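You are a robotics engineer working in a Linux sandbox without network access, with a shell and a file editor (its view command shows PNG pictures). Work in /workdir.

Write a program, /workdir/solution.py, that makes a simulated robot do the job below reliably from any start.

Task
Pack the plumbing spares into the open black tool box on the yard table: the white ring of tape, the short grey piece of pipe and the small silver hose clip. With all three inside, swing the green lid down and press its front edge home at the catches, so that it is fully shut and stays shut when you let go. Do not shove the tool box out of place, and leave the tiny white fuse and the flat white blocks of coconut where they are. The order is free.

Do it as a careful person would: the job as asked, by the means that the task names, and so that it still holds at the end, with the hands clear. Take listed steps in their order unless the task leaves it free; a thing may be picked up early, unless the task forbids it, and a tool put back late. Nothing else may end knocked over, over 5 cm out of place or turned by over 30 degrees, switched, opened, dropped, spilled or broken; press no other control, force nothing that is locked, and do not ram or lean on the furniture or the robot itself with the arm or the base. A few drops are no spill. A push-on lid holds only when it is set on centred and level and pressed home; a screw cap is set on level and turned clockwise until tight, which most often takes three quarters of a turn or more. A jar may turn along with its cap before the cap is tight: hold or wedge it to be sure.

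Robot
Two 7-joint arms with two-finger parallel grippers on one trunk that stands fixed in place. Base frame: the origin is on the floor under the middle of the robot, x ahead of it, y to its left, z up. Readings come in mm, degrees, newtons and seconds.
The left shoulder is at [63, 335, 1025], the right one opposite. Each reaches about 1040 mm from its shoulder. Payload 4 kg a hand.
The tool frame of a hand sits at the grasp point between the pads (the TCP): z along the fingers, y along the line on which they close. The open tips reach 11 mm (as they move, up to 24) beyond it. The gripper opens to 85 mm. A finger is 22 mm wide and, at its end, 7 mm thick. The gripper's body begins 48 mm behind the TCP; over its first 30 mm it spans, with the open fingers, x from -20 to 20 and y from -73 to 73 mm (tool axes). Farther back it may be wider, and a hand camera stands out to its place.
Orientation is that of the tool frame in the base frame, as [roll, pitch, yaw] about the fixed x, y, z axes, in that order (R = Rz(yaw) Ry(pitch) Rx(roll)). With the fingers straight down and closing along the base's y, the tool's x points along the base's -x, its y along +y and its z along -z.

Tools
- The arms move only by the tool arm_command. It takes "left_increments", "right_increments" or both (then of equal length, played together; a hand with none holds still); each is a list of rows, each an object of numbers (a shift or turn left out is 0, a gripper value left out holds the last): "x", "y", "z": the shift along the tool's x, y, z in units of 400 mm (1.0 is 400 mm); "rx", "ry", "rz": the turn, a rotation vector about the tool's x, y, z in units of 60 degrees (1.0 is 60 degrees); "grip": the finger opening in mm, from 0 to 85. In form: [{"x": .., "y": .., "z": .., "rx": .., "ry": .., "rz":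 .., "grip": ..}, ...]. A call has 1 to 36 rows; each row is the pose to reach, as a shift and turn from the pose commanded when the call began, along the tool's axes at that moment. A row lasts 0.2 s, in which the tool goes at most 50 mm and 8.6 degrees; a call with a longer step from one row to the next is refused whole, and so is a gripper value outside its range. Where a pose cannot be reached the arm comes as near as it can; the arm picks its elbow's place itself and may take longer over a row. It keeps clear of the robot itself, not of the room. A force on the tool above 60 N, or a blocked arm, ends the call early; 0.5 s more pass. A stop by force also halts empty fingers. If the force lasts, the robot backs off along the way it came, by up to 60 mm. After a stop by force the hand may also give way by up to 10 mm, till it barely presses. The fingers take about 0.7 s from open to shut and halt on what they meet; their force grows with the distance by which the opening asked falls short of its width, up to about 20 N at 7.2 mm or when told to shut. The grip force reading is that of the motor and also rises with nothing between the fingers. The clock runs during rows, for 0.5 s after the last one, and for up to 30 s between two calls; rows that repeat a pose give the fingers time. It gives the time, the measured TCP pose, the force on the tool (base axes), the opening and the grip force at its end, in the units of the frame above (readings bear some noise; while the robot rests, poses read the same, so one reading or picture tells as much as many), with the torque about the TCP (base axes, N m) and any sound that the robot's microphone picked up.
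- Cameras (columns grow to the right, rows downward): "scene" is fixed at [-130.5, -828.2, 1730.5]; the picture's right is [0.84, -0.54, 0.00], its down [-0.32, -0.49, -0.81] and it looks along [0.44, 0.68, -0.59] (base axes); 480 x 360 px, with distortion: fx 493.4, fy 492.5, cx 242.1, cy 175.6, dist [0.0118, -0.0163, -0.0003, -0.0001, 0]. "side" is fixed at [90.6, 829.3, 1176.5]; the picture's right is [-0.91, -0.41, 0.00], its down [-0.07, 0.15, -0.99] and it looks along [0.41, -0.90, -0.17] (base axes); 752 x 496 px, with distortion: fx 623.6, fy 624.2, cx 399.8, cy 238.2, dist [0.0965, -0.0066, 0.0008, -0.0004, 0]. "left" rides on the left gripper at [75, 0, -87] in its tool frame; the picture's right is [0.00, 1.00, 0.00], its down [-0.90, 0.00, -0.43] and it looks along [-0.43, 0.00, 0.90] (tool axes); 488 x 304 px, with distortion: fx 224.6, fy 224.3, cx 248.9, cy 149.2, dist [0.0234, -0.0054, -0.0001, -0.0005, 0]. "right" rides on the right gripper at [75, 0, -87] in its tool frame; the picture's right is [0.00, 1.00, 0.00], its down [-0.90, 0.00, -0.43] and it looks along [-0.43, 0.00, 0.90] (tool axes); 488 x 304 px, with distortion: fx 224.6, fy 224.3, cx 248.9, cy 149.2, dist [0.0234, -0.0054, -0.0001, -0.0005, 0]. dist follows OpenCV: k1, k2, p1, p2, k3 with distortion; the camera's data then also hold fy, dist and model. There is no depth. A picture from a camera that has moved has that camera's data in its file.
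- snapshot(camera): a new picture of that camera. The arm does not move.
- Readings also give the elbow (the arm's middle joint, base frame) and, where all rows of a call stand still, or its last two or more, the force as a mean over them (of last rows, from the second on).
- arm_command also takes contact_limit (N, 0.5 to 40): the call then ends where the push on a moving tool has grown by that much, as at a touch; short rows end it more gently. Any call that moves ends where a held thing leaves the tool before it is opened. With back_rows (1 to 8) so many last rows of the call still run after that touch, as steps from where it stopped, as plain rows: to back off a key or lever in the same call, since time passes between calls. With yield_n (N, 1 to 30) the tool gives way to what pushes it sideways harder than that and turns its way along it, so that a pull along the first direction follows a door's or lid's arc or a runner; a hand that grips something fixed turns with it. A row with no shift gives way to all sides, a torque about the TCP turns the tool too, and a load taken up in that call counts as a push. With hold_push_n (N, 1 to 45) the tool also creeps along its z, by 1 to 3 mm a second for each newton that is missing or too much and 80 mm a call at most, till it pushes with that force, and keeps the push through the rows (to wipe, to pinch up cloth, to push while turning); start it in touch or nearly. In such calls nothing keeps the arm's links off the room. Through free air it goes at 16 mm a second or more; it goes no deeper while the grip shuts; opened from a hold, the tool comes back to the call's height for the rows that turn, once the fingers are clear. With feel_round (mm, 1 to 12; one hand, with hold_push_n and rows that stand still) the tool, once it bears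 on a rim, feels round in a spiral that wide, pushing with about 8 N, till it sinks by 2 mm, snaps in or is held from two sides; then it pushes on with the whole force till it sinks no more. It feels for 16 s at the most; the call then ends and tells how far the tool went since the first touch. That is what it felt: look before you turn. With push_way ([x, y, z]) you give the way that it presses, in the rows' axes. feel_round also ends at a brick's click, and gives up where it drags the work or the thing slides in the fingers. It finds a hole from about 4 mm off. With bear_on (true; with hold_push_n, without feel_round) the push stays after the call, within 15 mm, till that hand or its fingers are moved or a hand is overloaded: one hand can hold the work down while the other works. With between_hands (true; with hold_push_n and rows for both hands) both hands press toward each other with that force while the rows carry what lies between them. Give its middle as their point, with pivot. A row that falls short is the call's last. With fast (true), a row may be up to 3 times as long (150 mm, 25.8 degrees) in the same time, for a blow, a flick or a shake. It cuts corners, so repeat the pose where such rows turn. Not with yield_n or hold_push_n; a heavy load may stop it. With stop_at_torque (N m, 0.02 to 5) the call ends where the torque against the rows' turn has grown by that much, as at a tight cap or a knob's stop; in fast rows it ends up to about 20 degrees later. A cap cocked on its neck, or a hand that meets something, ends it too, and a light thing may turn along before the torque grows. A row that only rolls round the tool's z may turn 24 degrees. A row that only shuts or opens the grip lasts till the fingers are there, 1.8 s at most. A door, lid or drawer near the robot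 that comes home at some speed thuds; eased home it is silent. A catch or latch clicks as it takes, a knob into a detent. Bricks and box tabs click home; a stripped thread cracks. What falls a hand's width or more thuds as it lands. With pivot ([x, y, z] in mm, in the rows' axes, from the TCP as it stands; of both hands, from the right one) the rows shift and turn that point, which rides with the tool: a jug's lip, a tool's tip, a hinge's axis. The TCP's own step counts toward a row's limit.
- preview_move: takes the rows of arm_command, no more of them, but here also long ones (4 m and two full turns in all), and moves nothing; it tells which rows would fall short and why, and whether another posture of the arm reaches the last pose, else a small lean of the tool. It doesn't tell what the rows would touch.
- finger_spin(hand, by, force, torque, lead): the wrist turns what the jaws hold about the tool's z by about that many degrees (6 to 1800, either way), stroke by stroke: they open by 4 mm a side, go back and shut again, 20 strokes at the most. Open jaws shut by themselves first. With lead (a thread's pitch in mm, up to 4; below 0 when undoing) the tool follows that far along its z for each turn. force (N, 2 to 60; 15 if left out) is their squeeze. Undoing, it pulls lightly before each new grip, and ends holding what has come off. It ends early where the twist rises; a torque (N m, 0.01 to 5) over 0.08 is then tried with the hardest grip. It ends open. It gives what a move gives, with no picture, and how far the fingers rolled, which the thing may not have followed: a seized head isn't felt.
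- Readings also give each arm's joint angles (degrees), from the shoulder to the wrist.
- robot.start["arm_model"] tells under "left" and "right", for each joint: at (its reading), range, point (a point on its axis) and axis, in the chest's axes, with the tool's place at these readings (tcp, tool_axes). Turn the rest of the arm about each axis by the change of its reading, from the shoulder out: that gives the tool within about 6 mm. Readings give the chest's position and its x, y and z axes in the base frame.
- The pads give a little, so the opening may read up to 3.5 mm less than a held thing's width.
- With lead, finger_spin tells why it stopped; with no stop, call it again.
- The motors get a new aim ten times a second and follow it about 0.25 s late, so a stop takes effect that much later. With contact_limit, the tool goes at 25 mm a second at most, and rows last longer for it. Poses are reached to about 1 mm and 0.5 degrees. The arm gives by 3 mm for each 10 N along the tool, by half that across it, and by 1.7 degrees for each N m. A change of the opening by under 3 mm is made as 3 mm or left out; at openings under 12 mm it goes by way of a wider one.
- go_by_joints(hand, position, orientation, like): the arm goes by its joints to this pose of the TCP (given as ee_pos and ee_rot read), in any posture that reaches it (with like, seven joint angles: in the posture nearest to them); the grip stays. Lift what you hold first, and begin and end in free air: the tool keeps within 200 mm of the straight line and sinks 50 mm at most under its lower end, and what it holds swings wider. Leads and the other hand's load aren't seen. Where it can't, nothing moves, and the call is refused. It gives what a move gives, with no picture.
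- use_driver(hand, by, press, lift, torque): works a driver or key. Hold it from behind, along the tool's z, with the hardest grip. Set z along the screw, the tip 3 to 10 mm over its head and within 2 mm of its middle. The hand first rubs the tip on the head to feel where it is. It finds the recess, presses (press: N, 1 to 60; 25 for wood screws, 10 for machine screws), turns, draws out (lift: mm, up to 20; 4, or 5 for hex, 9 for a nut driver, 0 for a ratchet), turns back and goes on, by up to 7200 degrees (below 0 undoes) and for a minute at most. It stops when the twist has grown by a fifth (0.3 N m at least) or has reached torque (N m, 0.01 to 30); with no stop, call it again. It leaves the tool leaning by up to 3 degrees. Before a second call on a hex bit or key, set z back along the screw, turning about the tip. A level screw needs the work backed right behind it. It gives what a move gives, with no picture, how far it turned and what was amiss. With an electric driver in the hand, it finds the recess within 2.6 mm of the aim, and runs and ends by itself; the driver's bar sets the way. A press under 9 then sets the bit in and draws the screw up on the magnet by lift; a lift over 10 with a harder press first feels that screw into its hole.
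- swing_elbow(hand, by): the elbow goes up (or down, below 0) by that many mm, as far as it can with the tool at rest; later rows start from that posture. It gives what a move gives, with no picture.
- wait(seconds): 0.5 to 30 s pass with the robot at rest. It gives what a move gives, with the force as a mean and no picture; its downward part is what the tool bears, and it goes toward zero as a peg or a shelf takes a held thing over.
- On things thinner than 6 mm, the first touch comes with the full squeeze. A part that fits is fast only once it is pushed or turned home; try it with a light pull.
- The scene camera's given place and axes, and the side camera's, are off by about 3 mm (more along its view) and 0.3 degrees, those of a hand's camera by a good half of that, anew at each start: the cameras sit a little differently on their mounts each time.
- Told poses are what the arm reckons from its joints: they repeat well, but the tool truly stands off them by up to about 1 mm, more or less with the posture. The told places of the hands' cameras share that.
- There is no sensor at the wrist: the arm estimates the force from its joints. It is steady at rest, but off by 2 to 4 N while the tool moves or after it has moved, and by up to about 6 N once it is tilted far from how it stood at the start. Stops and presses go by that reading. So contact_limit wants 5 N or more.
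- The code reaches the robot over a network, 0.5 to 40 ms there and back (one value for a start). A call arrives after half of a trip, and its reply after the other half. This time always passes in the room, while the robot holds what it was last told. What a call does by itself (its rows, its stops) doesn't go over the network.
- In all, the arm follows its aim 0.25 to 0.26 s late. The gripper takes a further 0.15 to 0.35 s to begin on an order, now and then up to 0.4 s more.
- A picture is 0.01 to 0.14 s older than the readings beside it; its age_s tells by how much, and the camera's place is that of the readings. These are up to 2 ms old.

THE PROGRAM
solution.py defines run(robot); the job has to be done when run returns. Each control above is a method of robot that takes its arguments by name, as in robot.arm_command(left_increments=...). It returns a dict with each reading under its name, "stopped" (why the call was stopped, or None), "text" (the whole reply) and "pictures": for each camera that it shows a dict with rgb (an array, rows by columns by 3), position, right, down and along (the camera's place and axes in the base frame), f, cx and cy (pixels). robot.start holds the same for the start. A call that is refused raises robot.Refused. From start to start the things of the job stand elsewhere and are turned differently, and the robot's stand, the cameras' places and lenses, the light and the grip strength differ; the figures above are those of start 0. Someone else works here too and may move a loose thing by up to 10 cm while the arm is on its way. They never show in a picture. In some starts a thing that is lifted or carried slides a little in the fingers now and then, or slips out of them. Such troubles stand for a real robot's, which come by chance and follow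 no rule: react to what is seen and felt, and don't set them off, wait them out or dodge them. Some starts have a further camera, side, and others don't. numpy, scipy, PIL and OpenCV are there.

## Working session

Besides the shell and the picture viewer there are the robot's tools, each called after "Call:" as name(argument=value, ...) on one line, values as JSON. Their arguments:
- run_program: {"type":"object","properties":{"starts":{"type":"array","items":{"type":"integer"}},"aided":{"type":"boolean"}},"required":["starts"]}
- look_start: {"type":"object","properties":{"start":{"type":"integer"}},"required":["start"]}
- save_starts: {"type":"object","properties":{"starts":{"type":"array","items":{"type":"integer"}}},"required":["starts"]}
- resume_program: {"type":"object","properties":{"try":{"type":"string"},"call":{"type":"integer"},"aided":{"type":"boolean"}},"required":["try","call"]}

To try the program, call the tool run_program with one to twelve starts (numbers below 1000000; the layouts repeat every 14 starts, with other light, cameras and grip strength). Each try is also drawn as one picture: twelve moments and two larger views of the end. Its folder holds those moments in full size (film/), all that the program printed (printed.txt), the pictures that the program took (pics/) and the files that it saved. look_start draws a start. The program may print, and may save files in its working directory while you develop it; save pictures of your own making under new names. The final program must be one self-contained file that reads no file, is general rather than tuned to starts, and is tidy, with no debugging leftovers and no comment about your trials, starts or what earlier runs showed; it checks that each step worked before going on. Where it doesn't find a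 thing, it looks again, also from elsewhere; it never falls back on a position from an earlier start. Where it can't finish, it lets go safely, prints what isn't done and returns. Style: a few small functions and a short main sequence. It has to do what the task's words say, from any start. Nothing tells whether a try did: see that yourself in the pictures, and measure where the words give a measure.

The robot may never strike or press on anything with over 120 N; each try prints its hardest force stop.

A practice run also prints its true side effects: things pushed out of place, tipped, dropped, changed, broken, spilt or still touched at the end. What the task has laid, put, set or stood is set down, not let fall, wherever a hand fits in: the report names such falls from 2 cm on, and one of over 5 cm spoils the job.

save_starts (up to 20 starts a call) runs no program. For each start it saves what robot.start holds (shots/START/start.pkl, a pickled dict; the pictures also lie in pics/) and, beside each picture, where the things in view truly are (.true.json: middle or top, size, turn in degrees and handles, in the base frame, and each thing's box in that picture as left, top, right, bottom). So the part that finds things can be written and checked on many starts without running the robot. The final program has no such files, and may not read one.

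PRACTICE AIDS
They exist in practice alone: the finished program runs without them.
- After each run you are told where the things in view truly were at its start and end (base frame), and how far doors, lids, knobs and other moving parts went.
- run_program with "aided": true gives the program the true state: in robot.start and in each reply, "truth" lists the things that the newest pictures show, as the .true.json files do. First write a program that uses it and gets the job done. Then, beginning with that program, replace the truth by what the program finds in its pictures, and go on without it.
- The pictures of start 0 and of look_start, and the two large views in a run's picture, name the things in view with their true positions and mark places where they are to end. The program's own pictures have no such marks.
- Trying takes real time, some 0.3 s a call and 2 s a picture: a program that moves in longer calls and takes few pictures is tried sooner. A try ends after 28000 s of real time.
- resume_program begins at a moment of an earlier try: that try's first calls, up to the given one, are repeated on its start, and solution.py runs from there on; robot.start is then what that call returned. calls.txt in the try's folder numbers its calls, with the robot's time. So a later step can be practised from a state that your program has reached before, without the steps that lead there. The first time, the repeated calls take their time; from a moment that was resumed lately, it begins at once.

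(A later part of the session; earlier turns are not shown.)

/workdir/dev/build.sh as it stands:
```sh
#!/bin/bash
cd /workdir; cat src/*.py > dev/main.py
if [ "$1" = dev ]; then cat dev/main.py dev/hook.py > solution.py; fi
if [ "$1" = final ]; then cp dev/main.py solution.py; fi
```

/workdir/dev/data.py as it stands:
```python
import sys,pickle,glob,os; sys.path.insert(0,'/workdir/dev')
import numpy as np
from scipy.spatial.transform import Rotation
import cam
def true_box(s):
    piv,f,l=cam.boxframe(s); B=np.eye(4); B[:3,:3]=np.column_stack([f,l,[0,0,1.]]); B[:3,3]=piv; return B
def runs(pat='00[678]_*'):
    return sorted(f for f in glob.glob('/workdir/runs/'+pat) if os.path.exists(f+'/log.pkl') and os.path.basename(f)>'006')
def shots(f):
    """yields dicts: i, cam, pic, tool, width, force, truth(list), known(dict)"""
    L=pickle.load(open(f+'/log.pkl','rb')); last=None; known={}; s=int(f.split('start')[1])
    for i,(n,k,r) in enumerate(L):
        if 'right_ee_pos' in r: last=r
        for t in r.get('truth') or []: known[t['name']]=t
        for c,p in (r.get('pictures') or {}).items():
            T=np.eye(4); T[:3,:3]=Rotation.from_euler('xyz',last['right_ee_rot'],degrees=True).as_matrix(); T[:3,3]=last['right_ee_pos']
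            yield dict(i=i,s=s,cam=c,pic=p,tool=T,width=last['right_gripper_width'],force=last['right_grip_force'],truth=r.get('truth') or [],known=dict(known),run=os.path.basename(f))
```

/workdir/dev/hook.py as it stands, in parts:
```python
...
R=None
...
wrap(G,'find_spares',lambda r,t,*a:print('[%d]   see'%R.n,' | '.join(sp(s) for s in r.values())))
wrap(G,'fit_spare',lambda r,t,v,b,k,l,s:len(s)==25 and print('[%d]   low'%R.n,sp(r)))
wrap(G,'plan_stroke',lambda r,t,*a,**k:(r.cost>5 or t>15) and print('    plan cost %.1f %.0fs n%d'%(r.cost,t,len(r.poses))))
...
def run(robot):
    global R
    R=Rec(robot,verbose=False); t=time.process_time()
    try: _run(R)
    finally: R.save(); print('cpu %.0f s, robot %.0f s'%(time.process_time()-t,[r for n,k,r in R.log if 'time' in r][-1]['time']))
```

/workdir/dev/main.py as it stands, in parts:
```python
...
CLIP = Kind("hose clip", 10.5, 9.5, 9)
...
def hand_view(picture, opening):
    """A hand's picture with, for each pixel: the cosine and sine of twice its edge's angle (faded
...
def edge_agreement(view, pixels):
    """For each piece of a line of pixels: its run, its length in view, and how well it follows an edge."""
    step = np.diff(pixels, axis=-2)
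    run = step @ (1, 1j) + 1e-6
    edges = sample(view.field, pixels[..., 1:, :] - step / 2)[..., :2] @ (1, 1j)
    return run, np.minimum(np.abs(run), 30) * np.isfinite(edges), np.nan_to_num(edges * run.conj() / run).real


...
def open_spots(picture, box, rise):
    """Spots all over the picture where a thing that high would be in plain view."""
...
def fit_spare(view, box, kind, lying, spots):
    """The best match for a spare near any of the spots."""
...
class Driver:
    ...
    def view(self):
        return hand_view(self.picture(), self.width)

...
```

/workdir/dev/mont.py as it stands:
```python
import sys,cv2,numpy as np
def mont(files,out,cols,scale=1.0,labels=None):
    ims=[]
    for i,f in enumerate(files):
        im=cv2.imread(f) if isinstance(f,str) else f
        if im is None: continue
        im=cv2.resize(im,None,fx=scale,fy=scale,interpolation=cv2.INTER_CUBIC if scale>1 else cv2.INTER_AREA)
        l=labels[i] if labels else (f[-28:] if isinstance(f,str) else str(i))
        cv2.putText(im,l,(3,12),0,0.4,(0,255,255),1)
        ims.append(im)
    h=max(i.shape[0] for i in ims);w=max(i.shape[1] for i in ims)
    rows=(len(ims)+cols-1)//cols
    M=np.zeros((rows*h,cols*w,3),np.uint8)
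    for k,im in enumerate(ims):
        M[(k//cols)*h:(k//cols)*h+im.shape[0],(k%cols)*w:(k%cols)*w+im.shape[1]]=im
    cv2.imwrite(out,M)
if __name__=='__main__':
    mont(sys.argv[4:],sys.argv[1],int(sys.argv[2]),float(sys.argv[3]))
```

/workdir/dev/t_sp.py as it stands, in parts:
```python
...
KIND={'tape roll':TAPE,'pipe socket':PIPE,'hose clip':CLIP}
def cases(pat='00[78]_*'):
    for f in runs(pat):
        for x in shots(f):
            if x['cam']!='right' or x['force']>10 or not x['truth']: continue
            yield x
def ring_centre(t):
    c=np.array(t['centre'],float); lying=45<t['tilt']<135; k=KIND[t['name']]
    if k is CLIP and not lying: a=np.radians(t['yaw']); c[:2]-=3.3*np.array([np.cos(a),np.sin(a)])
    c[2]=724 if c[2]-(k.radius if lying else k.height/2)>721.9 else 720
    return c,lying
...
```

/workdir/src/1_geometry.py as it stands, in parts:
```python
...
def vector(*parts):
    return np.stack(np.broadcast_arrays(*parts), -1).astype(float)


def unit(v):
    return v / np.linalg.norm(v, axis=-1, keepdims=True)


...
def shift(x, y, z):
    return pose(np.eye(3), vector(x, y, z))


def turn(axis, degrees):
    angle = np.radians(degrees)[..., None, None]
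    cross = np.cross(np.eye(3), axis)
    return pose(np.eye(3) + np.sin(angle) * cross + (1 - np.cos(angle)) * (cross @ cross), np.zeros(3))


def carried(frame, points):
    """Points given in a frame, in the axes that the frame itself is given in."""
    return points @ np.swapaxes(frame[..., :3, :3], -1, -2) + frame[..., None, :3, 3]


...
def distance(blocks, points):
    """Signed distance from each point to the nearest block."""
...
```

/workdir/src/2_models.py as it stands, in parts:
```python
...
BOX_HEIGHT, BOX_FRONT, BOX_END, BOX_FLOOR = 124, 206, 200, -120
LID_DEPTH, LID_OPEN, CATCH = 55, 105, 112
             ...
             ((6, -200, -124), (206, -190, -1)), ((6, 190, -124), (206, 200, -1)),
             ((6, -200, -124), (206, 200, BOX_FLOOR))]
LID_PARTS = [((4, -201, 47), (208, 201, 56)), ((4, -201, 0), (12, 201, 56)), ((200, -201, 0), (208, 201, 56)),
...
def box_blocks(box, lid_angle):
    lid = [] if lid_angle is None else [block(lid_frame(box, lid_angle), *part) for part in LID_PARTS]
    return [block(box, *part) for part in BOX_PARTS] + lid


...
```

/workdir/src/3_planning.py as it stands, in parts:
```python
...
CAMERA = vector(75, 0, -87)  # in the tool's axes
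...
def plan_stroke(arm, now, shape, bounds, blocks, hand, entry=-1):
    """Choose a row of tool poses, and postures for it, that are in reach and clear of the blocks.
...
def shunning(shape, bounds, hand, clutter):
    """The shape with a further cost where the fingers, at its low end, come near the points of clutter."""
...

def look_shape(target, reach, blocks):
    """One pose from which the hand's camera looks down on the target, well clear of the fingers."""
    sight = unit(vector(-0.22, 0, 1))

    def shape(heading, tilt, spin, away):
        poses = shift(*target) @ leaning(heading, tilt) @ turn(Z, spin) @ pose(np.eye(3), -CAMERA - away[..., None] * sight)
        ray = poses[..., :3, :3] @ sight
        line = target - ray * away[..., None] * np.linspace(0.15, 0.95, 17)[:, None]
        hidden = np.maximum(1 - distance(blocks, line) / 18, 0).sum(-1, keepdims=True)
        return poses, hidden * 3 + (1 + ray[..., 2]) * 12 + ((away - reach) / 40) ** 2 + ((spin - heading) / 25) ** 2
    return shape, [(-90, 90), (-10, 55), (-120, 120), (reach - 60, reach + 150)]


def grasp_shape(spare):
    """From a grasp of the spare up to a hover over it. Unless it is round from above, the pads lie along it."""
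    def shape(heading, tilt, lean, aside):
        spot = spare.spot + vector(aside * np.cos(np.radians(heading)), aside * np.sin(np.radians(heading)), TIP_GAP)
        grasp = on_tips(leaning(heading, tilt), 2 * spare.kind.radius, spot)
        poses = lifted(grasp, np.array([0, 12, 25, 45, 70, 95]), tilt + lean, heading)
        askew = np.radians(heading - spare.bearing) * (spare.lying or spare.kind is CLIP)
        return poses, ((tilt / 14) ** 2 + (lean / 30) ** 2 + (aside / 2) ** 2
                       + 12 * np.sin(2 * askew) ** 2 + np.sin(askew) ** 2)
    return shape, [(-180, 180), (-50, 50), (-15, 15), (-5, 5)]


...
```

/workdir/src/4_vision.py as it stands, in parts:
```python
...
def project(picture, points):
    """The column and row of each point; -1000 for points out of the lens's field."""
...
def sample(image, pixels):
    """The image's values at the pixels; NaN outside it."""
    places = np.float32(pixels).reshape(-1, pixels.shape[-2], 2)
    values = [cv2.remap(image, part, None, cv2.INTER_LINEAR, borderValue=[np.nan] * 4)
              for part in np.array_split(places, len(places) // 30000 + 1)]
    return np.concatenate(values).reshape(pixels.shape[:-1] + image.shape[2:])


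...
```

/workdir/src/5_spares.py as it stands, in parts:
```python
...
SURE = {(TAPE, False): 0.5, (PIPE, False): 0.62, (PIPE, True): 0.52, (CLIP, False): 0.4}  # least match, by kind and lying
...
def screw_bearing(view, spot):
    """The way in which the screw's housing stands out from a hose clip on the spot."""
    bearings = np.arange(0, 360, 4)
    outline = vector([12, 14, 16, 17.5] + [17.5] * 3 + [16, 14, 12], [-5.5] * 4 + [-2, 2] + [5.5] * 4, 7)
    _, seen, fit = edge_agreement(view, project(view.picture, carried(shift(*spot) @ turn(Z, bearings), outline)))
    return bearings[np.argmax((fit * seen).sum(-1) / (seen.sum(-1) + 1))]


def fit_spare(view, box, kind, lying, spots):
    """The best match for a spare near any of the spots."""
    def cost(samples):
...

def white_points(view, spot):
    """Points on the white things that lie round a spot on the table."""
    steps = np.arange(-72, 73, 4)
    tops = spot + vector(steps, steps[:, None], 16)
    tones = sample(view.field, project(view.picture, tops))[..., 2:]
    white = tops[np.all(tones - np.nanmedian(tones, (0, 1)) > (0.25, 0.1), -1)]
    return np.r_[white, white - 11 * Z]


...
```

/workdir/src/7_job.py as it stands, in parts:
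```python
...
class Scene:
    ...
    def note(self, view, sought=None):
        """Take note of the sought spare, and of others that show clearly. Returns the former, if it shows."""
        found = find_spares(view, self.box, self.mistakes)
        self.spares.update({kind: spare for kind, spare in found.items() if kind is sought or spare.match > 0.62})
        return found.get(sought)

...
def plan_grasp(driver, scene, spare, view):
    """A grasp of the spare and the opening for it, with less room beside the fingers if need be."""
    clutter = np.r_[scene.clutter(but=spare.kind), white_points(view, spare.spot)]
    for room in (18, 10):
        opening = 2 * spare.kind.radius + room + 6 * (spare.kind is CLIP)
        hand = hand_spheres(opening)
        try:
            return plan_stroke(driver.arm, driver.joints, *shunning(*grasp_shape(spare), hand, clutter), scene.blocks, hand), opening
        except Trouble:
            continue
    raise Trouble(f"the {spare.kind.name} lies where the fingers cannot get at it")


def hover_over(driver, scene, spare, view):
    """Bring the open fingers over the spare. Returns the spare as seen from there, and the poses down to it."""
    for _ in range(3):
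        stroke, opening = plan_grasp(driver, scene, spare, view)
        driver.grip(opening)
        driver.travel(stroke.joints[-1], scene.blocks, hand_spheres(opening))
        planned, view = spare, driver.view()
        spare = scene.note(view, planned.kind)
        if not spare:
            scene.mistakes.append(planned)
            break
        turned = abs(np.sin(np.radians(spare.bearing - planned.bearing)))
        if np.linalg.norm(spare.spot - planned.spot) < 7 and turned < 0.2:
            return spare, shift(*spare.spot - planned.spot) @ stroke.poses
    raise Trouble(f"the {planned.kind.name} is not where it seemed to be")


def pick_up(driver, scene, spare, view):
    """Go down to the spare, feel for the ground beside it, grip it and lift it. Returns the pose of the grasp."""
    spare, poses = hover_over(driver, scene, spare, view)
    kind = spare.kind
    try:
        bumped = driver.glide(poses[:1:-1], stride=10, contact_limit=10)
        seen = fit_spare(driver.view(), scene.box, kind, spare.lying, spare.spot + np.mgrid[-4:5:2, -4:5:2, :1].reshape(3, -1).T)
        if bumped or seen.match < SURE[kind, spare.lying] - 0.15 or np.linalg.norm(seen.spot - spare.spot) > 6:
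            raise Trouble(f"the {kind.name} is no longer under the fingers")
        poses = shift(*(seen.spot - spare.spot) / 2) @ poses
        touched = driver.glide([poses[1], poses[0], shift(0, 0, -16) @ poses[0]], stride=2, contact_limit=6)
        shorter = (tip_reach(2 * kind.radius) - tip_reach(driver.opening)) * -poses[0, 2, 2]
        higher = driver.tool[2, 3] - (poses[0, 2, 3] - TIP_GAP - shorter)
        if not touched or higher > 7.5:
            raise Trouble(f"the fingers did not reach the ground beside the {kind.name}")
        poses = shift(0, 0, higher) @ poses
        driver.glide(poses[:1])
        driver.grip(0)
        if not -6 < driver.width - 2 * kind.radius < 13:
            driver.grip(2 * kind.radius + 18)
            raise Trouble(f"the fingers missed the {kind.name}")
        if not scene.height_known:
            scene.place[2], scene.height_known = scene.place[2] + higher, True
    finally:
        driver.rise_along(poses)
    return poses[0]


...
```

Call:
run_program(starts=[0,1,4], aided=true)

```text
start 0: the program ran to its end; ended at 260 s after 147 calls; force stops 0; side effects: none; picture: runs/011_start0/film.png
truly, at the start (base frame, mm): tape roll middle [324.0, -81.0, 726.0], turned -134.0 degrees; tool box middle [670.0, 20.0, 781.0], turned 91.0 degrees; pipe socket middle [456.0, 35.0, 735.0], turned -138.0 degrees; hose clip middle [459.0, -18.0, 724.0], turned -2.0 degrees; tool box lid middle [496.0, 17.0, 937.0], turned to 105.0 degrees (shut 0.0, open 105.0); coconut piece middle [400.0, 100.0, 728.0], turned 167.0 degrees; coconut piece middle [400.0, 170.0, 728.0], turned -167.0 degrees
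truly, at the end (base frame, mm): tape roll middle [667.0, 33.0, 730.0], turned 153.0 degrees; tool box middle [671.0, 19.0, 781.0], turned 91.0 degrees; pipe socket middle [722.0, 24.0, 739.0], turned -134.0 degrees; hose clip middle [706.0, -26.0, 728.0], turned -26.0 degrees; tool box lid middle [672.0, 19.0, 887.0], turned to -0.0 degrees (shut 0.0, open 105.0); coconut piece middle [480.0, 100.0, 728.0], turned -164.0 degrees; coconut piece middle [480.0, 170.0, 728.0], turned -173.0 degrees; coconut bowl middle [588.0, 450.0, 768.0], turned 180.0 degrees; coconut piece middle [400.0, 100.0, 728.0], turned 167.0 degrees; coconut piece middle [400.0, 170.0, 728.0], turned -167.0 degrees
truly, parts that move: tool box lid turns from 0 (shut) to 105 (open) degrees: 105 at the start, -0 to 105 on the way, -0 at the end
search_box 2.14 [-1.7  0.4  2.5 -0. ]
[6] refit [ 1.6  1.5 -2.1 -0.2]
[11] refit [ 1.2  1.5 -1.5 -0.1]
[11]   see t 0.83 (327,-81) e3 | p 0.84 (457,35) e1 | h 0.56 (462,-17) e7
[16]   see t 0.90 (325,-81) e1 | h 0.68 (456,-18) e0
[22]   see t 0.93 (325,-80) e1
[24]   low t 0.93 (324,-81) e0
[28] picked w 46.8 z 720.6 tilt 1
[43]   see t 0.93 (668,35) e1
[48]   see p 0.85 (457,36) e1 | h 0.64 (456,-16) e2
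[54]   see p 0.86 (457,36) e1 | h 0.71 (455,-16) e2
[56]   low p 0.80 (455,35) e1
[60] picked w 25.9 z 720.6 tilt 19
[75]   see t 0.95 (668,35) e1 | p 0.76 (722,24) e1
[80]   see h 0.67 (456,-17) e1
[86]   see h 0.64 (454,-17) e2
[91]   see h 0.60 (454,-16) e2
[96]   see pL 0.54 (460,91) e271 | h 0.73 (454,-17) e2
[98]   low h 0.57 (454,-17) e2
[102] picked w 21.6 z 720.6 tilt 18
[117]   see t 0.94 (668,34) e1 | p 0.78 (722,25) e0 | h 0.81 (705,-21) e2
[117] refit [0.5 2.  0.6 0. ]
   REFUSED go_by_joints it found no way there; nothing moved {'position': [521.0, -252.0, 1002.0], 'orientation': [-67.0, 72.0, 37.0], 'like': [-42.0, 74.0, -43.0, 73.0, -39.0, 97.0, -37.0]}
[126] refit [0.5 2.1 0.6 0. ]
  [129] 233s arm_c [747.4, -229.5, 892.2] F [0.6, -0.5, 1.5] w 76.3  {'heard': 'click'}
  lid match (2,) 1.31 -0.0
  lid match (105,) 0.68 -0.0
[139] pressed 14 True click
[146] pressed 14 True click
Done: all three spares are in the box, and its lid is latched.
cpu 34 s, robot 260 s

start 1: the program ran to its end; ended at 822 s after 552 calls; force stops 0; side effects: none; picture: runs/011_start1/film.png
truly, at the start (base frame, mm): tape roll middle [461.0, -158.0, 726.0], turned -93.0 degrees; tool box middle [688.0, 30.0, 781.0], turned -90.0 degrees; pipe socket middle [553.0, -78.0, 735.0], turned -21.0 degrees; hose clip middle [389.0, -46.0, 724.0], turned 21.0 degrees; tool box lid middle [862.0, 30.0, 937.0], turned to 105.0 degrees (shut 0.0, open 105.0); coconut piece middle [418.0, 150.0, 728.0], turned -167.0 degrees; coconut piece middle [418.0, 80.0, 728.0], turned 167.0 degrees
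truly, at the end (base frame, mm): tape roll middle [718.0, 56.0, 730.0], turned -88.0 degrees; tool box middle [688.0, 30.0, 781.0], turned -90.0 degrees; pipe socket middle [553.0, -78.0, 735.0], turned -21.0 degrees; hose clip middle [389.0, -46.0, 724.0], turned 21.0 degrees; tool box lid middle [862.0, 30.0, 937.0], turned to 105.0 degrees (shut 0.0, open 105.0); coconut piece middle [498.0, 150.0, 728.0], turned -173.0 degrees; coconut piece middle [418.0, 150.0, 728.0], turned -167.0 degrees; cartridge fuse middle [388.0, 250.0, 725.0], turned 180.0 degrees; coconut piece middle [498.0, 80.0, 728.0], turned -164.0 degrees; coconut piece middle [418.0, 80.0, 728.0], turned 167.0 degrees; coconut bowl middle [638.0, 400.0, 768.0], turned 180.0 degrees; grater switch middle [581.0, 545.0, 806.0], turned to -0.0 degrees (shut 0.0, open 50.0)
truly, parts that move: tool box lid turns from 0 (shut) to 105 (open) degrees: 105 at the start, 105 to 105 on the way, 105 at the end; grater switch turns from 0 (shut) to 50 (open) degrees: -0 at the start, -0 to -0 on the way, -0 at the end
 (713,59) e5
    plan cost 9.9 2s n1
[233]   see 
    plan cost 11.5 2s n1
[238]   see t 0.92 (713,59) e6
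[243]   see h 0.71 (381,-45) e6
[248]   see 
[253]   see 
Trying again: the pipe was not found.
[259]   see p 0.82 (550,-77) e3
[265]   see 
Trying again: the pipe is not where it seemed to be.
[272]   see h 0.70 (550,-75) e167
[277]   see h 0.82 (558,-74) e174
[282]   see t 0.90 (713,60) e6 | h 0.81 (557,-82) e175
[287]   see h 0.85 (559,-73) e175
[292]   see h 0.84 (558,-82) e176
[297]   see t 0.84 (716,64) e8
[302]   see t 0.92 (715,60) e5
[307]   see t 0.92 (712,59) e7 | h 0.69 (557,-94) e177
[312]   see h 0.78 (383,-42) e6
[317]   see h 0.69 (383,-43) e5
[322]   see h 0.75 (382,-45) e4
[327]   see t 0.94 (714,60) e6
    plan cost 9.9 2s n1
[332]   see 
    plan cost 11.5 2s n1
[337]   see t 0.92 (713,59) e6
[342]   see h 0.73 (382,-45) e5
[347]   see 
[352]   see 
Trying again: the pipe was not found.
[358]   see p 0.83 (550,-77) e3
[364]   see 
Trying again: the pipe is not where it seemed to be.
[371]   see h 0.66 (550,-76) e167
[376]   see h 0.83 (558,-74) e174
[381]   see t 0.91 (713,59) e5 | h 0.81 (558,-82) e175
[386]   see h 0.85 (559,-74) e175
[391]   see h 0.83 (558,-82) e176
[396]   see t 0.85 (713,61) e7
[401]   see t 0.93 (714,60) e6
[406]   see t 0.86 (712,59) e7 | h 0.67 (557,-94) e177
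[411]   see h 0.76 (384,-45) e3
[416]   see h 0.71 (384,-45) e3
[421]   see h 0.77 (382,-46) e4
[426]   see t 0.94 (714,59) e5
    plan cost 9.9 2s n1
[431]   see 
    plan cost 11.5 2s n1
[436]   see t 0.92 (713,59) e6
[441]   see h 0.73 (381,-44) e6
[446]   see 
[451]   see 
Trying again: the pipe was not found.
[457]   see p 0.84 (550,-77) e3
[463]   see 
Trying again: the pipe is not where it seemed to be.
[471]   see h 0.68 (550,-75) e167
[476]   see h 0.83 (558,-74) e174
[481]   see t 0.90 (713,60) e6 | h 0.81 (557,-82) e175
[486]   see h 0.86 (558,-73) e174
[491]   see h 0.83 (558,-83) e176
[496]   see t 0.81 (716,63) e8
[501]   see t 0.91 (714,60) e6
[506]   see t 0.90 (713,60) e6 | h 0.67 (558,-94) e178
[511]   see h 0.80 (382,-42) e6
[516]   see h 0.69 (384,-44) e3
[521]   see h 0.80 (382,-46) e4
[526]   see t 0.94 (714,59) e5
    plan cost 9.9 2s n1
[531]   see 
    plan cost 11.5 2s n1
[536]   see t 0.93 (713,59) e6
[541]   see h 0.68 (380,-45) e6
[546]   see 
[551]   see 
Trying again: the pipe was not found.
Gave up, as the pipe is not in the box. Not done: packing the pipe, packing the hose clip, shutting the lid.
cpu 160 s, robot 822 s

start 4: the program ran to its end; ended at 280 s after 137 calls; force stops 0; side effects: none; picture: runs/011_start4/film.png
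truly, at the start (base frame, mm): tape roll middle [351.0, 28.0, 726.0], turned -178.0 degrees; tool box middle [679.0, 131.0, 781.0], turned 113.0 degrees; pipe socket middle [448.0, 96.0, 735.0], turned -19.0 degrees; hose clip middle [463.0, 5.0, 724.0], turned 18.0 degrees; tool box lid middle [519.0, 62.0, 937.0], turned to 105.0 degrees (shut 0.0, open 105.0); coconut piece middle [358.0, 250.0, 728.0], turned -167.0 degrees; coconut piece middle [438.0, 250.0, 728.0], turned -173.0 degrees; coconut piece middle [358.0, 180.0, 728.0], turned 167.0 degrees; coconut piece middle [438.0, 180.0, 728.0], turned -164.0 degrees
truly, at the end (base frame, mm): tape roll middle [702.0, 64.0, 730.0], turned 55.0 degrees; tool box middle [680.0, 131.0, 781.0], turned 113.0 degrees; pipe socket middle [723.0, 22.0, 739.0], turned -135.0 degrees; hose clip middle [756.0, 89.0, 728.0], turned -116.0 degrees; tool box lid middle [681.0, 131.0, 887.0], turned to -0.0 degrees (shut 0.0, open 105.0); coconut bowl middle [588.0, 500.0, 768.0], turned 180.0 degrees; coconut piece middle [438.0, 250.0, 728.0], turned -173.0 degrees; coconut piece middle [438.0, 180.0, 728.0], turned -164.0 degrees; coconut piece middle [358.0, 250.0, 728.0], turned -167.0 degrees
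truly, parts that move: tool box lid turns from 0 (shut) to 105 (open) degrees: 105 at the start, -0 to 105 on the way, -0 at the end; grater switch turns from 0 (shut) to 50 (open) degrees: -0 at the start, -0 to -0 on the way, -0 at the end
search_box 2.03 [ 1.3  1.6 -2.3  0.3]
[6] refit [ 3.8 -0.8 -2.8 -0.1]
[11] refit [ 3.8 -0.9 -2.7 -0.2]
[11]   see t 0.82 (354,26) e4 | p 0.85 (452,95) e4 | h 0.67 (464,2) e4
[16]   see t 0.90 (352,27) e1 | p 0.84 (451,95) e3 | h 0.66 (463,3) e3
[22]   see t 0.93 (354,28) e3 | h 0.66 (463,5) e3
[24]   low t 0.87 (353,28) e2
[28] picked w 47.7 z 720.1 tilt 1
[44]   see t 0.94 (704,63) e4
[49]   see p 0.87 (449,95) e2 | h 0.70 (462,5) e2
[55]   see p 0.86 (452,95) e4 | h 0.63 (462,4) e2
[57]   low p 0.85 (450,96) e2
[61] picked w 27.4 z 720.1 tilt 13
[76]   see t 0.94 (704,64) e3 | p 0.83 (724,21) e1
[81]   see h 0.71 (462,4) e2
[87]   see pL 0.53 (374,176) e381 | h 0.76 (462,4) e2
[89]   low h 0.65 (462,5) e2
[93] picked w 21.5 z 720.1 tilt 6
[108]   see t 0.94 (704,63) e3 | p 0.76 (724,21) e1 | h 0.65 (761,91) e4
[108] refit [ 2.6 -2.4  0.1  0.1]
[117] refit [ 3.3 -1.6  0.1 -0.3]
  [120] 250s arm_c [824.8, -91.0, 892.7] F [2.6, -0.9, 0.1] w 76.2  {'heard': 'click'}
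  lid match (2,) 0.90 -0.0
  lid match (105,) 0.57 -0.0
[130] pressed 14 True click
[137] pressed 14 True click
Done: all three spares are in the box, and its lid is latched.
cpu 45 s, robot 280 s
```

```bash
cd /workdir; head -30 runs/011_start1/printed.txt; ls runs/011_start1/pics | head -40 | tr '\n' ' '; python dev/mont.py view/a.png 2 1.5 runs/011_start1/pics/259_right.png runs/011_start1/pics/265_right.png runs/011_start1/pics/272_right.png runs/011_start1/pics/277_right.png
```

```text
search_box 2.81 [-2.  -1.4 -3.9  0.3]
[6] refit [ 3.  -1.5 -1.  -0.1]
[11] refit [ 3.6 -1.6 -1.5 -0.2]
[11]   see t 0.86 (456,-160) e5 | p 0.80 (549,-77) e5 | h 0.75 (380,-45) e7
[16]   see t 0.89 (456,-156) e6 | p 0.78 (550,-75) e4 | h 0.79 (380,-41) e8
[22]   see t 0.92 (457,-156) e5 | h 0.81 (382,-43) e6
[24]   low t 0.88 (458,-156) e3
[28] picked w 47.7 z 719.6 tilt 1
[43]   see t 0.92 (714,59) e6
[48]   see p 0.80 (547,-77) e6
[58]   see 
Trying again: the pipe is not where it seemed to be.
[69]   see h 0.72 (551,-76) e167
[74]   see h 0.84 (557,-73) e173
[79]   see t 0.91 (712,59) e6 | h 0.80 (557,-82) e175
[84]   see h 0.85 (558,-74) e174
[89]   see h 0.83 (558,-83) e175
[94]   see t 0.79 (715,63) e8
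[99]   see t 0.92 (713,59) e6
[104]   see t 0.89 (712,58) e6 | h 0.67 (557,-95) e177
[109]   see h 0.80 (383,-45) e4
[114]   see h 0.69 (383,-45) e4
[119]   see h 0.82 (382,-46) e4
[124]   see t 0.93 (713,59) e6
    plan cost 10.3 2s n1
[133]   see 
    plan cost 11.6 2s n1
[139]   see t 0.90 (713,59) e6
[144]   see h 0.72 (381,-45) e6
[149]   see 
000_left.json 000_left.png 000_right.json 000_right.png 000_scene.json 000_scene.png 000_side.json 000_side.png 007_right.json 007_right.png 013_right.json 013_right.png 019_right.json 019_right.png 026_right.json 026_right.png 029_right.json 029_right.png 053_right.json 053_right.png 059_right.json 059_right.png 072_right.json 072_right.png 086_right.json 086_right.png 092_right.json 092_right.png 098_right.json 098_right.png 104_right.json 104_right.png 109_right.json 109_right.png 115_right.json 115_right.png 121_right.json 121_right.png 126_right.json 126_right.png [ WARN:0@0.016] global loadsave.cpp:275 findDecoder imread_('runs/011_start1/pics/265_right.png'): can't open/read file: check file path/integrity
[ WARN:0@0.016] global loadsave.cpp:275 findDecoder imread_('runs/011_start1/pics/272_right.png'): can't open/read file: check file path/integrity
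[ WARN:0@0.016] global loadsave.cpp:275 findDecoder imread_('runs/011_start1/pics/277_right.png'): can't open/read file: check file path/integrity
```

View /workdir/view/a.png

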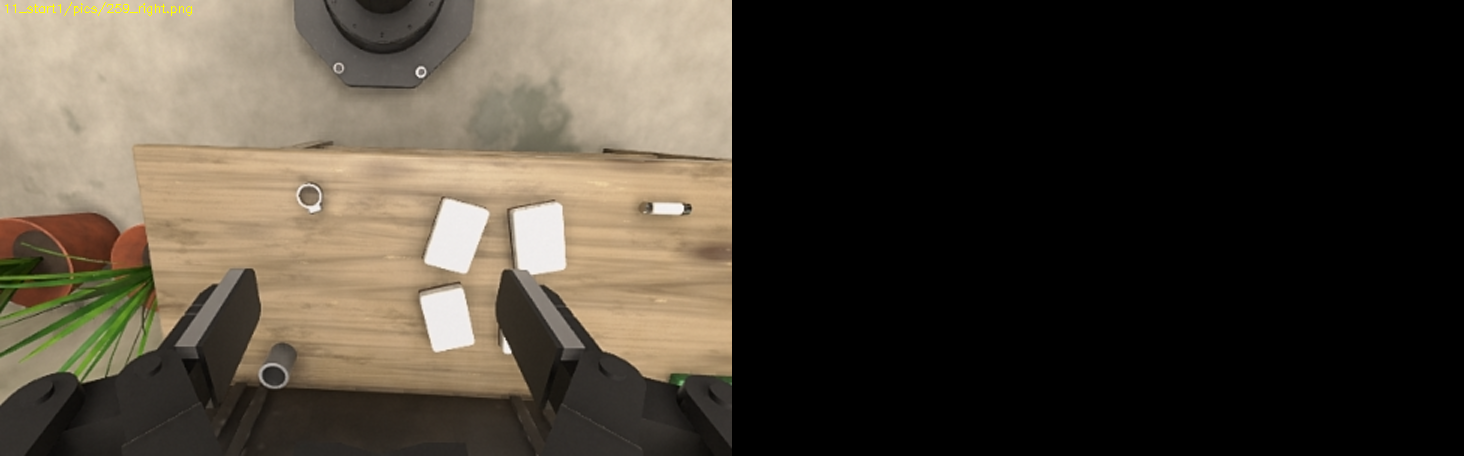

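```bash
cd /workdir; python dev/mont.py view/a.png 2 1.5 runs/011_start1/pics/059_right.png runs/011_start1/pics/072_right.png runs/011_start1/pics/026_right.png runs/011_start1/pics/029_right.png; cd dev; cat > t_one.py <<'E'
from t_sp import *
f,i=sys.argv[1],int(sys.argv[2])
for x in shots('/workdir/runs/'+f):
    if x['i']==i:
        print(x['tool'],x['pic']['position']); box=true_box(x['s']); v=hand_view(x['pic'],x['width'])
        for t in x['truth']:
            if t['name'] in KIND:
                k=KIND[t['name']]; c,ly=ring_centre(t); S=open_spots(x['pic'],box,k.height/2)
                print(t['name'],c,project(x['pic'],c[None]),unit(c-x['pic']['position']),np.linalg.norm(S-c,axis=1).min(),fit_spare(v,box,k,ly,c[None]))
E
python t_one.py 011_start1 58
```

```text
[[  0.99   0.     0.1  537.2 ]
 [  0.    -1.     0.   -77.6 ]
 [  0.1   -0.    -0.99 840.  ]
 [  0.     0.     0.     1.  ]] [602.1 -77.2 935.6]
tape roll [718.  56. 724.] [[  58.32 -107.99]] [ 0.42  0.48 -0.77] 71.52367670640955 Spare(kind=Kind(name='tape', radius=24, bore=12, height=12), spot=array([718.,  56., 724.]), bearing=np.float64(0.0), lying=False, match=np.float64(-0.45))
pipe socket [553. -78. 720.] [[249.62 123.11]] [-0.22 -0.   -0.98] 1.4266404529683274 Spare(kind=Kind(name='pipe', radius=14, bore=10.5, height=30), spot=array([551.99, -78.56, 720.  ]), bearing=np.float64(0.0), lying=False, match=np.float64(0.22955404304150898))
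hose clip [385.92 -47.18 720.  ] [[224.07 257.3 ]] [-0.7  0.1 -0.7] 70.37186184280232 Spare(kind=Kind(name='hose clip', radius=10.5, bore=9.5, height=9), spot=array([385.92, -47.18, 720.  ]), bearing=np.int64(0), lying=False, match=np.float64(0.0))
```

View /workdir/view/a.png

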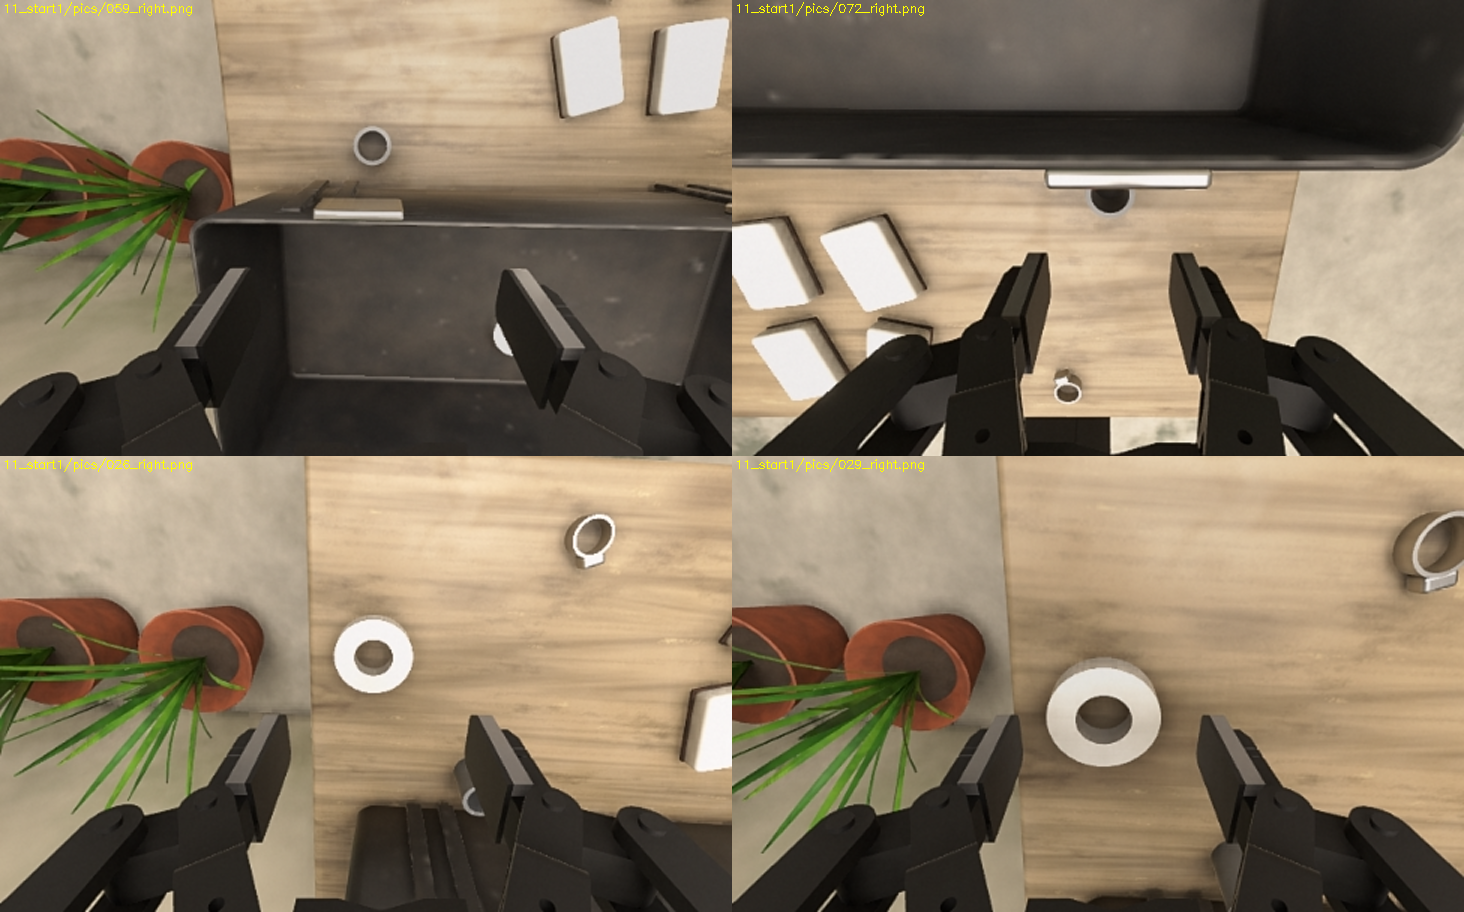

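```bash
cd /workdir/dev; for i in 80 86 91 96; do python t_one.py 011_start0 $i | grep "^hose" | sed 's/Spare(kind=Kind([^)]*),//'; done; ls ../runs/011_start0/pics | tr '\n' ' '; cat > t_crop.py <<'E'
from t_sp import *
f=sys.argv[1]; name=sys.argv[2]; ims=[];lab=[]
for x in shots('/workdir/runs/'+f):
    if str(x['i']) in sys.argv[3:]:
        t=x['known'][name]; u,v=project(x['pic'],np.array([t['centre']]))[0].astype(int)
        ims.append(np.pad(x['pic']['rgb'],((40,40),(40,40),(0,0)))[v:v+80,u:u+80,::-1].copy()); lab.append(str(x['i']))
mont(ims,'/workdir/view/a.png',5,3.5,lab)
E
python t_crop.py 011_start0 "hose clip" 80 86 91 96 98
```

```text
hose clip [455.7  -17.88 720.  ] [[247.39  96.69]] [ 0.46 -0.04 -0.89] 1.253646025484945  spot=array([456.57, -17.17, 720.  ]), bearing=np.int64(0), lying=False, match=np.float64(0.6676346871311017))
hose clip [455.7  -17.88 720.  ] [[249.11 140.3 ]] [ 0.66 -0.   -0.75] 1.7687463930224194  spot=array([454.06, -16.94, 720.  ]), bearing=np.int64(332), lying=False, match=np.float64(0.6440152869274764))
hose clip [455.7  -17.88 720.  ] [[248.43 142.86]] [ 0.59 -0.31 -0.74] 2.0703355594276207  spot=array([454.36, -16.56, 720.  ]), bearing=np.int64(0), lying=False, match=np.float64(0.6025081554210225))
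hose clip [455.7  -17.88 720.  ] [[246.6  140.75]] [ 0.66 -0.   -0.75] 1.682450883413154  spot=array([454.7 , -16.66, 720.  ]), bearing=np.int64(356), lying=False, match=np.float64(0.731873656600437))
000_left.json 000_left.png 000_right.json 000_right.png 000_scene.json 000_scene.png 000_side.json 000_side.png 007_right.json 007_right.png 013_right.json 013_right.png 019_right.json 019_right.png 026_right.json 026_right.png 029_right.json 029_right.png 054_right.json 054_right.png 060_right.json 060_right.png 067_right.json 067_right.png 070_right.json 070_right.png 094_right.json 094_right.png 100_right.json 100_right.png 107_right.json 107_right.png 113_right.json 113_right.png 119_right.json 119_right.png 121_right.json 121_right.png 144_right.json 144_right.png 155_right.json 155_right.png 160_scene.json 160_scene.png 161_right.json 161_right.png 
```

View /workdir/view/a.png

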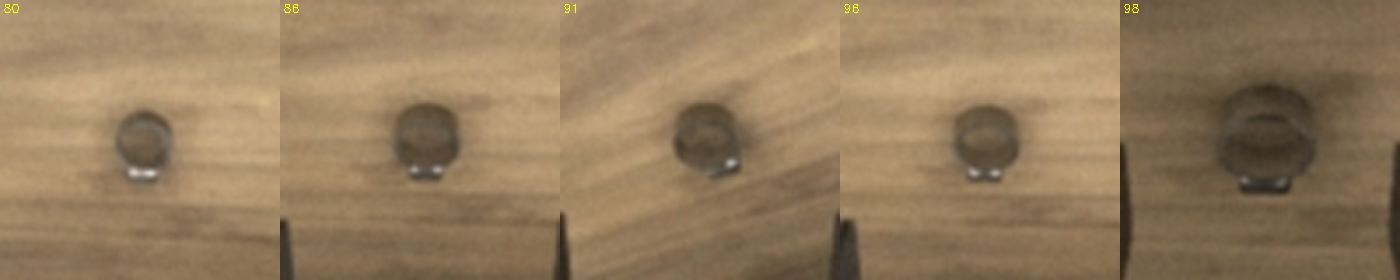

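```bash
cd /workdir/dev; cat > t_bear.py <<'E'
from t_sp import *
B=np.arange(0,360,4.); E=[]; ims=[]
def A(v,s,out=17.5,half=5.5,z=7):
    line=vector([12, 14, 16, out] + [out] * 3 + [16, 14, 12], [-half] * 4 + [-2, 2] + [half] * 4, z)
    run,seen,fit=edge_agreement(v,project(v.picture,carried(shift(*s.spot)@turn(Z,B),line)))
    return (fit*seen).sum(-1)/(seen.sum(-1)+1)
def Bm(v,s,z,w,r=(13.5,15.5)):
    P=vector(np.array(r)[:,None],[-4,-2,0,2,4],z).reshape(-1,3)
    t=sample(v.field,project(v.picture,carried(shift(*s.spot)@turn(Z,B),P)))[...,2:]
    d=np.nan_to_num(t-np.nanmedian(t,axis=(0,1)))
    return np.linalg.norm(d*w,axis=-1).mean(-1)
for x in cases('0[01]*'):
    t=[t for t in x['truth'] if t['name']=='hose clip' and t['centre'][2]>715]
    if not t: continue
    t=t[0]; c,ly=ring_centre(t); dist=np.linalg.norm(c-x['pic']['position']); u,w=project(x['pic'],c[None])[0]
    if ly or dist>340 or not(150<u<340 and 40<w<170): continue
    v=hand_view(x['pic'],x['width']); s=fit_spare(v,true_box(x['s']),CLIP,False,c[None])
    if s.match<0.4: continue
    a=A(v,s); a8=A(v,s,z=8.5); b=Bm(v,s,7,(1,2)); b3=Bm(v,s,8,(1,4)); b0=Bm(v,s,8,(0,4))
    S=[a,a8,A(v,s,17,5,7),a+b,a+2*b,a+b3,a8+b3,a+b0,a8+b0,a8+2*b0]
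    E.append([(B[q.argmax()]-t['yaw']+180)%360-180 for q in S]+[dist,s.spot[2]>722])
E=np.array(E)
for m in(E[:,-2]<185,(E[:,-2]>=185)&(E[:,-2]<260),E[:,-2]>=260):
  for ib in(0,1):
    e=np.abs(E[m&(E[:,-1]==ib)][:,:-2])
    if len(e): print(len(e),np.median(e,0),np.percentile(e,90,axis=0),(e>15).sum(0))
E
python t_bear.py
```

```text
43 [2. 2. 3. 2. 2. 2. 2. 2. 2. 2.] [4.8 5.  6.  4.8 4.8 4.8 5.8 4.  6.  6. ] [0 0 0 1 1 0 0 0 0 0]
1 [1. 1. 1. 1. 1. 1. 1. 1. 1. 1.] [1. 1. 1. 1. 1. 1. 1. 1. 1. 1.] [0 0 0 0 0 0 0 0 0 0]
69 [2. 2. 2. 2. 2. 2. 2. 2. 2. 2.] [5.  5.  5.  5.  5.  5.  5.2 5.  5.2 6. ] [2 1 2 0 1 0 0 0 0 0]
6 [5.5 6.  5.5 6.  6.  6.  8.  5.5 4.5 5. ] [  8.5   8.    8.5 158.  160.  158.  162.   60.5   8.   63.5] [0 0 0 2 2 2 2 1 0 1]
46 [2.  2.5 2.  2.  2.  3.  3.  2.5 3.  3. ] [6.5 7.  8.  6.5 7.  6.5 7.  6.5 7.  7. ] [2 1 2 0 0 1 0 1 0 0]
30 [3. 3. 3. 3. 3. 3. 3. 3. 3. 3.] [7.2 9.  9.2 7.2 9.2 9.  9.  7.2 9.  9. ] [0 0 1 0 0 0 0 0 0 0]
```

```bash
cd /workdir; cat > dev/ed.py <<'E'
def edit(path,*pairs):
    path='/workdir/'+path; s=open(path).read()
    for a,b in pairs:
        assert s.count(a)==1,(path,a,s.count(a))
        s=s.replace(a,b)
    open(path,'w').write(s)
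E
cd dev; python - <<'E'
from ed import edit
edit('src/2_models.py',('''             ((6, -200, -124), (206, 200, BOX_FLOOR))]''','''             ((6, -200, -124), (206, 200, BOX_FLOOR)), ((206, -140, -30), (217, 140, -1))]'''))
edit('src/3_planning.py',
('''def look_shape(target''','''def screened(blocks, poses, target):
    """A cost for blocks that come near the line of sight from the hand's camera to the target."""
    line = target + (carried(poses, CAMERA[None]) - target) * np.linspace(0.15, 0.95, 17)[:, None]
    return 3 * np.maximum(1 - distance(blocks, line) / 18, 0).sum((1, 2))[:, None]


def look_shape(target'''),
('''        ray = poses[..., :3, :3] @ sight
        line = target - ray * away[..., None] * np.linspace(0.15, 0.95, 17)[:, None]
        hidden = np.maximum(1 - distance(blocks, line) / 18, 0).sum(-1, keepdims=True)
        return poses, hidden * 3 + (1 + ray[..., 2]) * 12 + ((away - reach) / 40) ** 2 + ((spin - heading) / 25) ** 2
''','''        slant = 1 + poses[..., 2, :3] @ sight
        return poses, screened(blocks, poses, target) + 12 * slant + ((away - reach) / 40) ** 2 + ((spin - heading) / 25) ** 2
'''),
('def grasp_shape(spare):','def grasp_shape(spare, blocks):'),
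('''        return poses, ((tilt / 14) ** 2 + (lean / 30) ** 2 + (aside / 2) ** 2
                       + 12 * np.sin(2 * askew) ** 2 + np.sin(askew) ** 2)''','''        return poses, ((tilt / 14) ** 2 + (lean / 30) ** 2 + (aside / 2) ** 2 + 12 * np.sin(2 * askew) ** 2
                       + np.sin(askew) ** 2 + screened(blocks, poses[:, [2, -1]], spare.spot + 10 * Z))'''))
edit('src/5_spares.py',
('''    bearings = np.arange(0, 360, 4)
    outline = vector([12, 14, 16, 17.5] + [17.5] * 3 + [16, 14, 12], [-5.5] * 4 + [-2, 2] + [5.5] * 4, 7)
    _, seen, fit = edge_agreement(view, project(view.picture, carried(shift(*spot) @ turn(Z, bearings), outline)))
    return bearings[np.argmax((fit * seen).sum(-1) / (seen.sum(-1) + 1))]
''','''    bearings = np.arange(0, 360, 4)
    outline = vector([12, 14, 16] + [17.5] * 4 + [16, 14, 12], [-5.5] * 4 + [-2, 2] + [5.5] * 4, 8.5)
    top = vector([[13.5], [15.5]], [-4, -2, 0, 2, 4], 8).reshape(-1, 3)
    outline, top = (project(view.picture, carried(shift(*spot) @ turn(Z, bearings), part)) for part in (outline, top))
    _, seen, fit = edge_agreement(view, outline)
    blueness = np.nan_to_num(sample(view.field, top)[..., 3])
    return bearings[np.argmax((fit * seen).sum(-1) / (seen.sum(-1) + 1) + 4 * np.abs(blueness - np.median(blueness)).mean(-1))]
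'''),
('''def white_points''','''def seen_again(view, box, spare):
    """The spare as it shows in a new view, or None if it is not about where it was."""
    again = fit_spare(view, box, spare.kind, spare.lying, spare.spot + np.mgrid[-6:7:2, -6:7:2, :1].reshape(3, -1).T)
    return again if again.match > SURE[spare.kind, spare.lying] - 0.1 else None


def white_points'''),
('''    blueness = np.nan_to_num(sample(view.field, top)[..., 3])
    return bearings[np.argmax((fit * seen).sum(-1) / (seen.sum(-1) + 1) + 4 * np.abs(blueness - np.median(blueness)).mean(-1))]
''','''    blueness = np.ma.masked_invalid(sample(view.field, top)[..., 3])
    unlike_ground = np.abs(blueness - np.ma.median(blueness)).filled(0).mean(-1)
    return bearings[np.argmax((fit * seen).sum(-1) / (seen.sum(-1) + 1) + 4 * unlike_ground)]
'''),
('''    tones = sample(view.field, project(view.picture, tops))[..., 2:]
    white = tops[np.all(tones - np.nanmedian(tones, (0, 1)) > (0.25, 0.1), -1)]
''','''    tones = np.ma.masked_invalid(sample(view.field, project(view.picture, tops))[..., 2:])
    white = tops[np.all((tones - np.ma.median(tones, (0, 1))).filled(0) > (0.25, 0.1), -1)]
'''))
edit('src/7_job.py',
('''            return plan_stroke(driver.arm, driver.joints, *shunning(*grasp_shape(spare), hand, clutter), scene.blocks, hand), opening
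''','''            shape = shunning(*grasp_shape(spare, box_blocks(scene.box, LID_OPEN)), hand, clutter)
            return plan_stroke(driver.arm, driver.joints, *shape, scene.blocks, hand), opening
'''),
('''        spare = scene.note(view, planned.kind)
        if not spare:
            scene.mistakes.append(planned)
            break
''','''        spare = scene.note(view, planned.kind) or seen_again(view, scene.box, planned)
        if not spare:
            scene.mistakes += [planned] * (planned.match < 0.7)
            break
'''),
('turned < 0.2','turned < 0.3'),
('''        seen = fit_spare(driver.view(), scene.box, kind, spare.lying, spare.spot + np.mgrid[-4:5:2, -4:5:2, :1].reshape(3, -1).T)
        if bumped or seen.match < SURE[kind, spare.lying] - 0.15 or np.linalg.norm(seen.spot - spare.spot) > 6:
''','''        seen = seen_again(driver.view(), scene.box, spare)
        if bumped or not seen or np.linalg.norm(seen.spot - spare.spot) > 6:
'''),
('shift(*(seen.spot - spare.spot) / 2)','shift(*seen.spot - spare.spot)'),
('[planned] * (planned.match < 0.7)','[planned] if planned.match < 0.7 else []'))
edit('dev/hook.py',
("len(s)==25","len(s)==49"),
("R=None\n","""R=None
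_print=print; LOG=[]
def print(*a):
    t=' '.join(map(str,a)); LOG.append(t)
    if t.startswith(('Trying','Gave','Done','cpu','Note')): _print(t)
import rec; rec.print=print
"""),
("""for n,k,r in R.log if 'time' in r][-1]['time']))""","""for n,k,r in R.log if 'time' in r][-1]['time'])); open('dev.txt','w').write('\\n'.join(LOG)+'\\n')"""))
E
cd ..; bash dev/build.sh dev; python -c "import solution"
```

```text
(no output)
```

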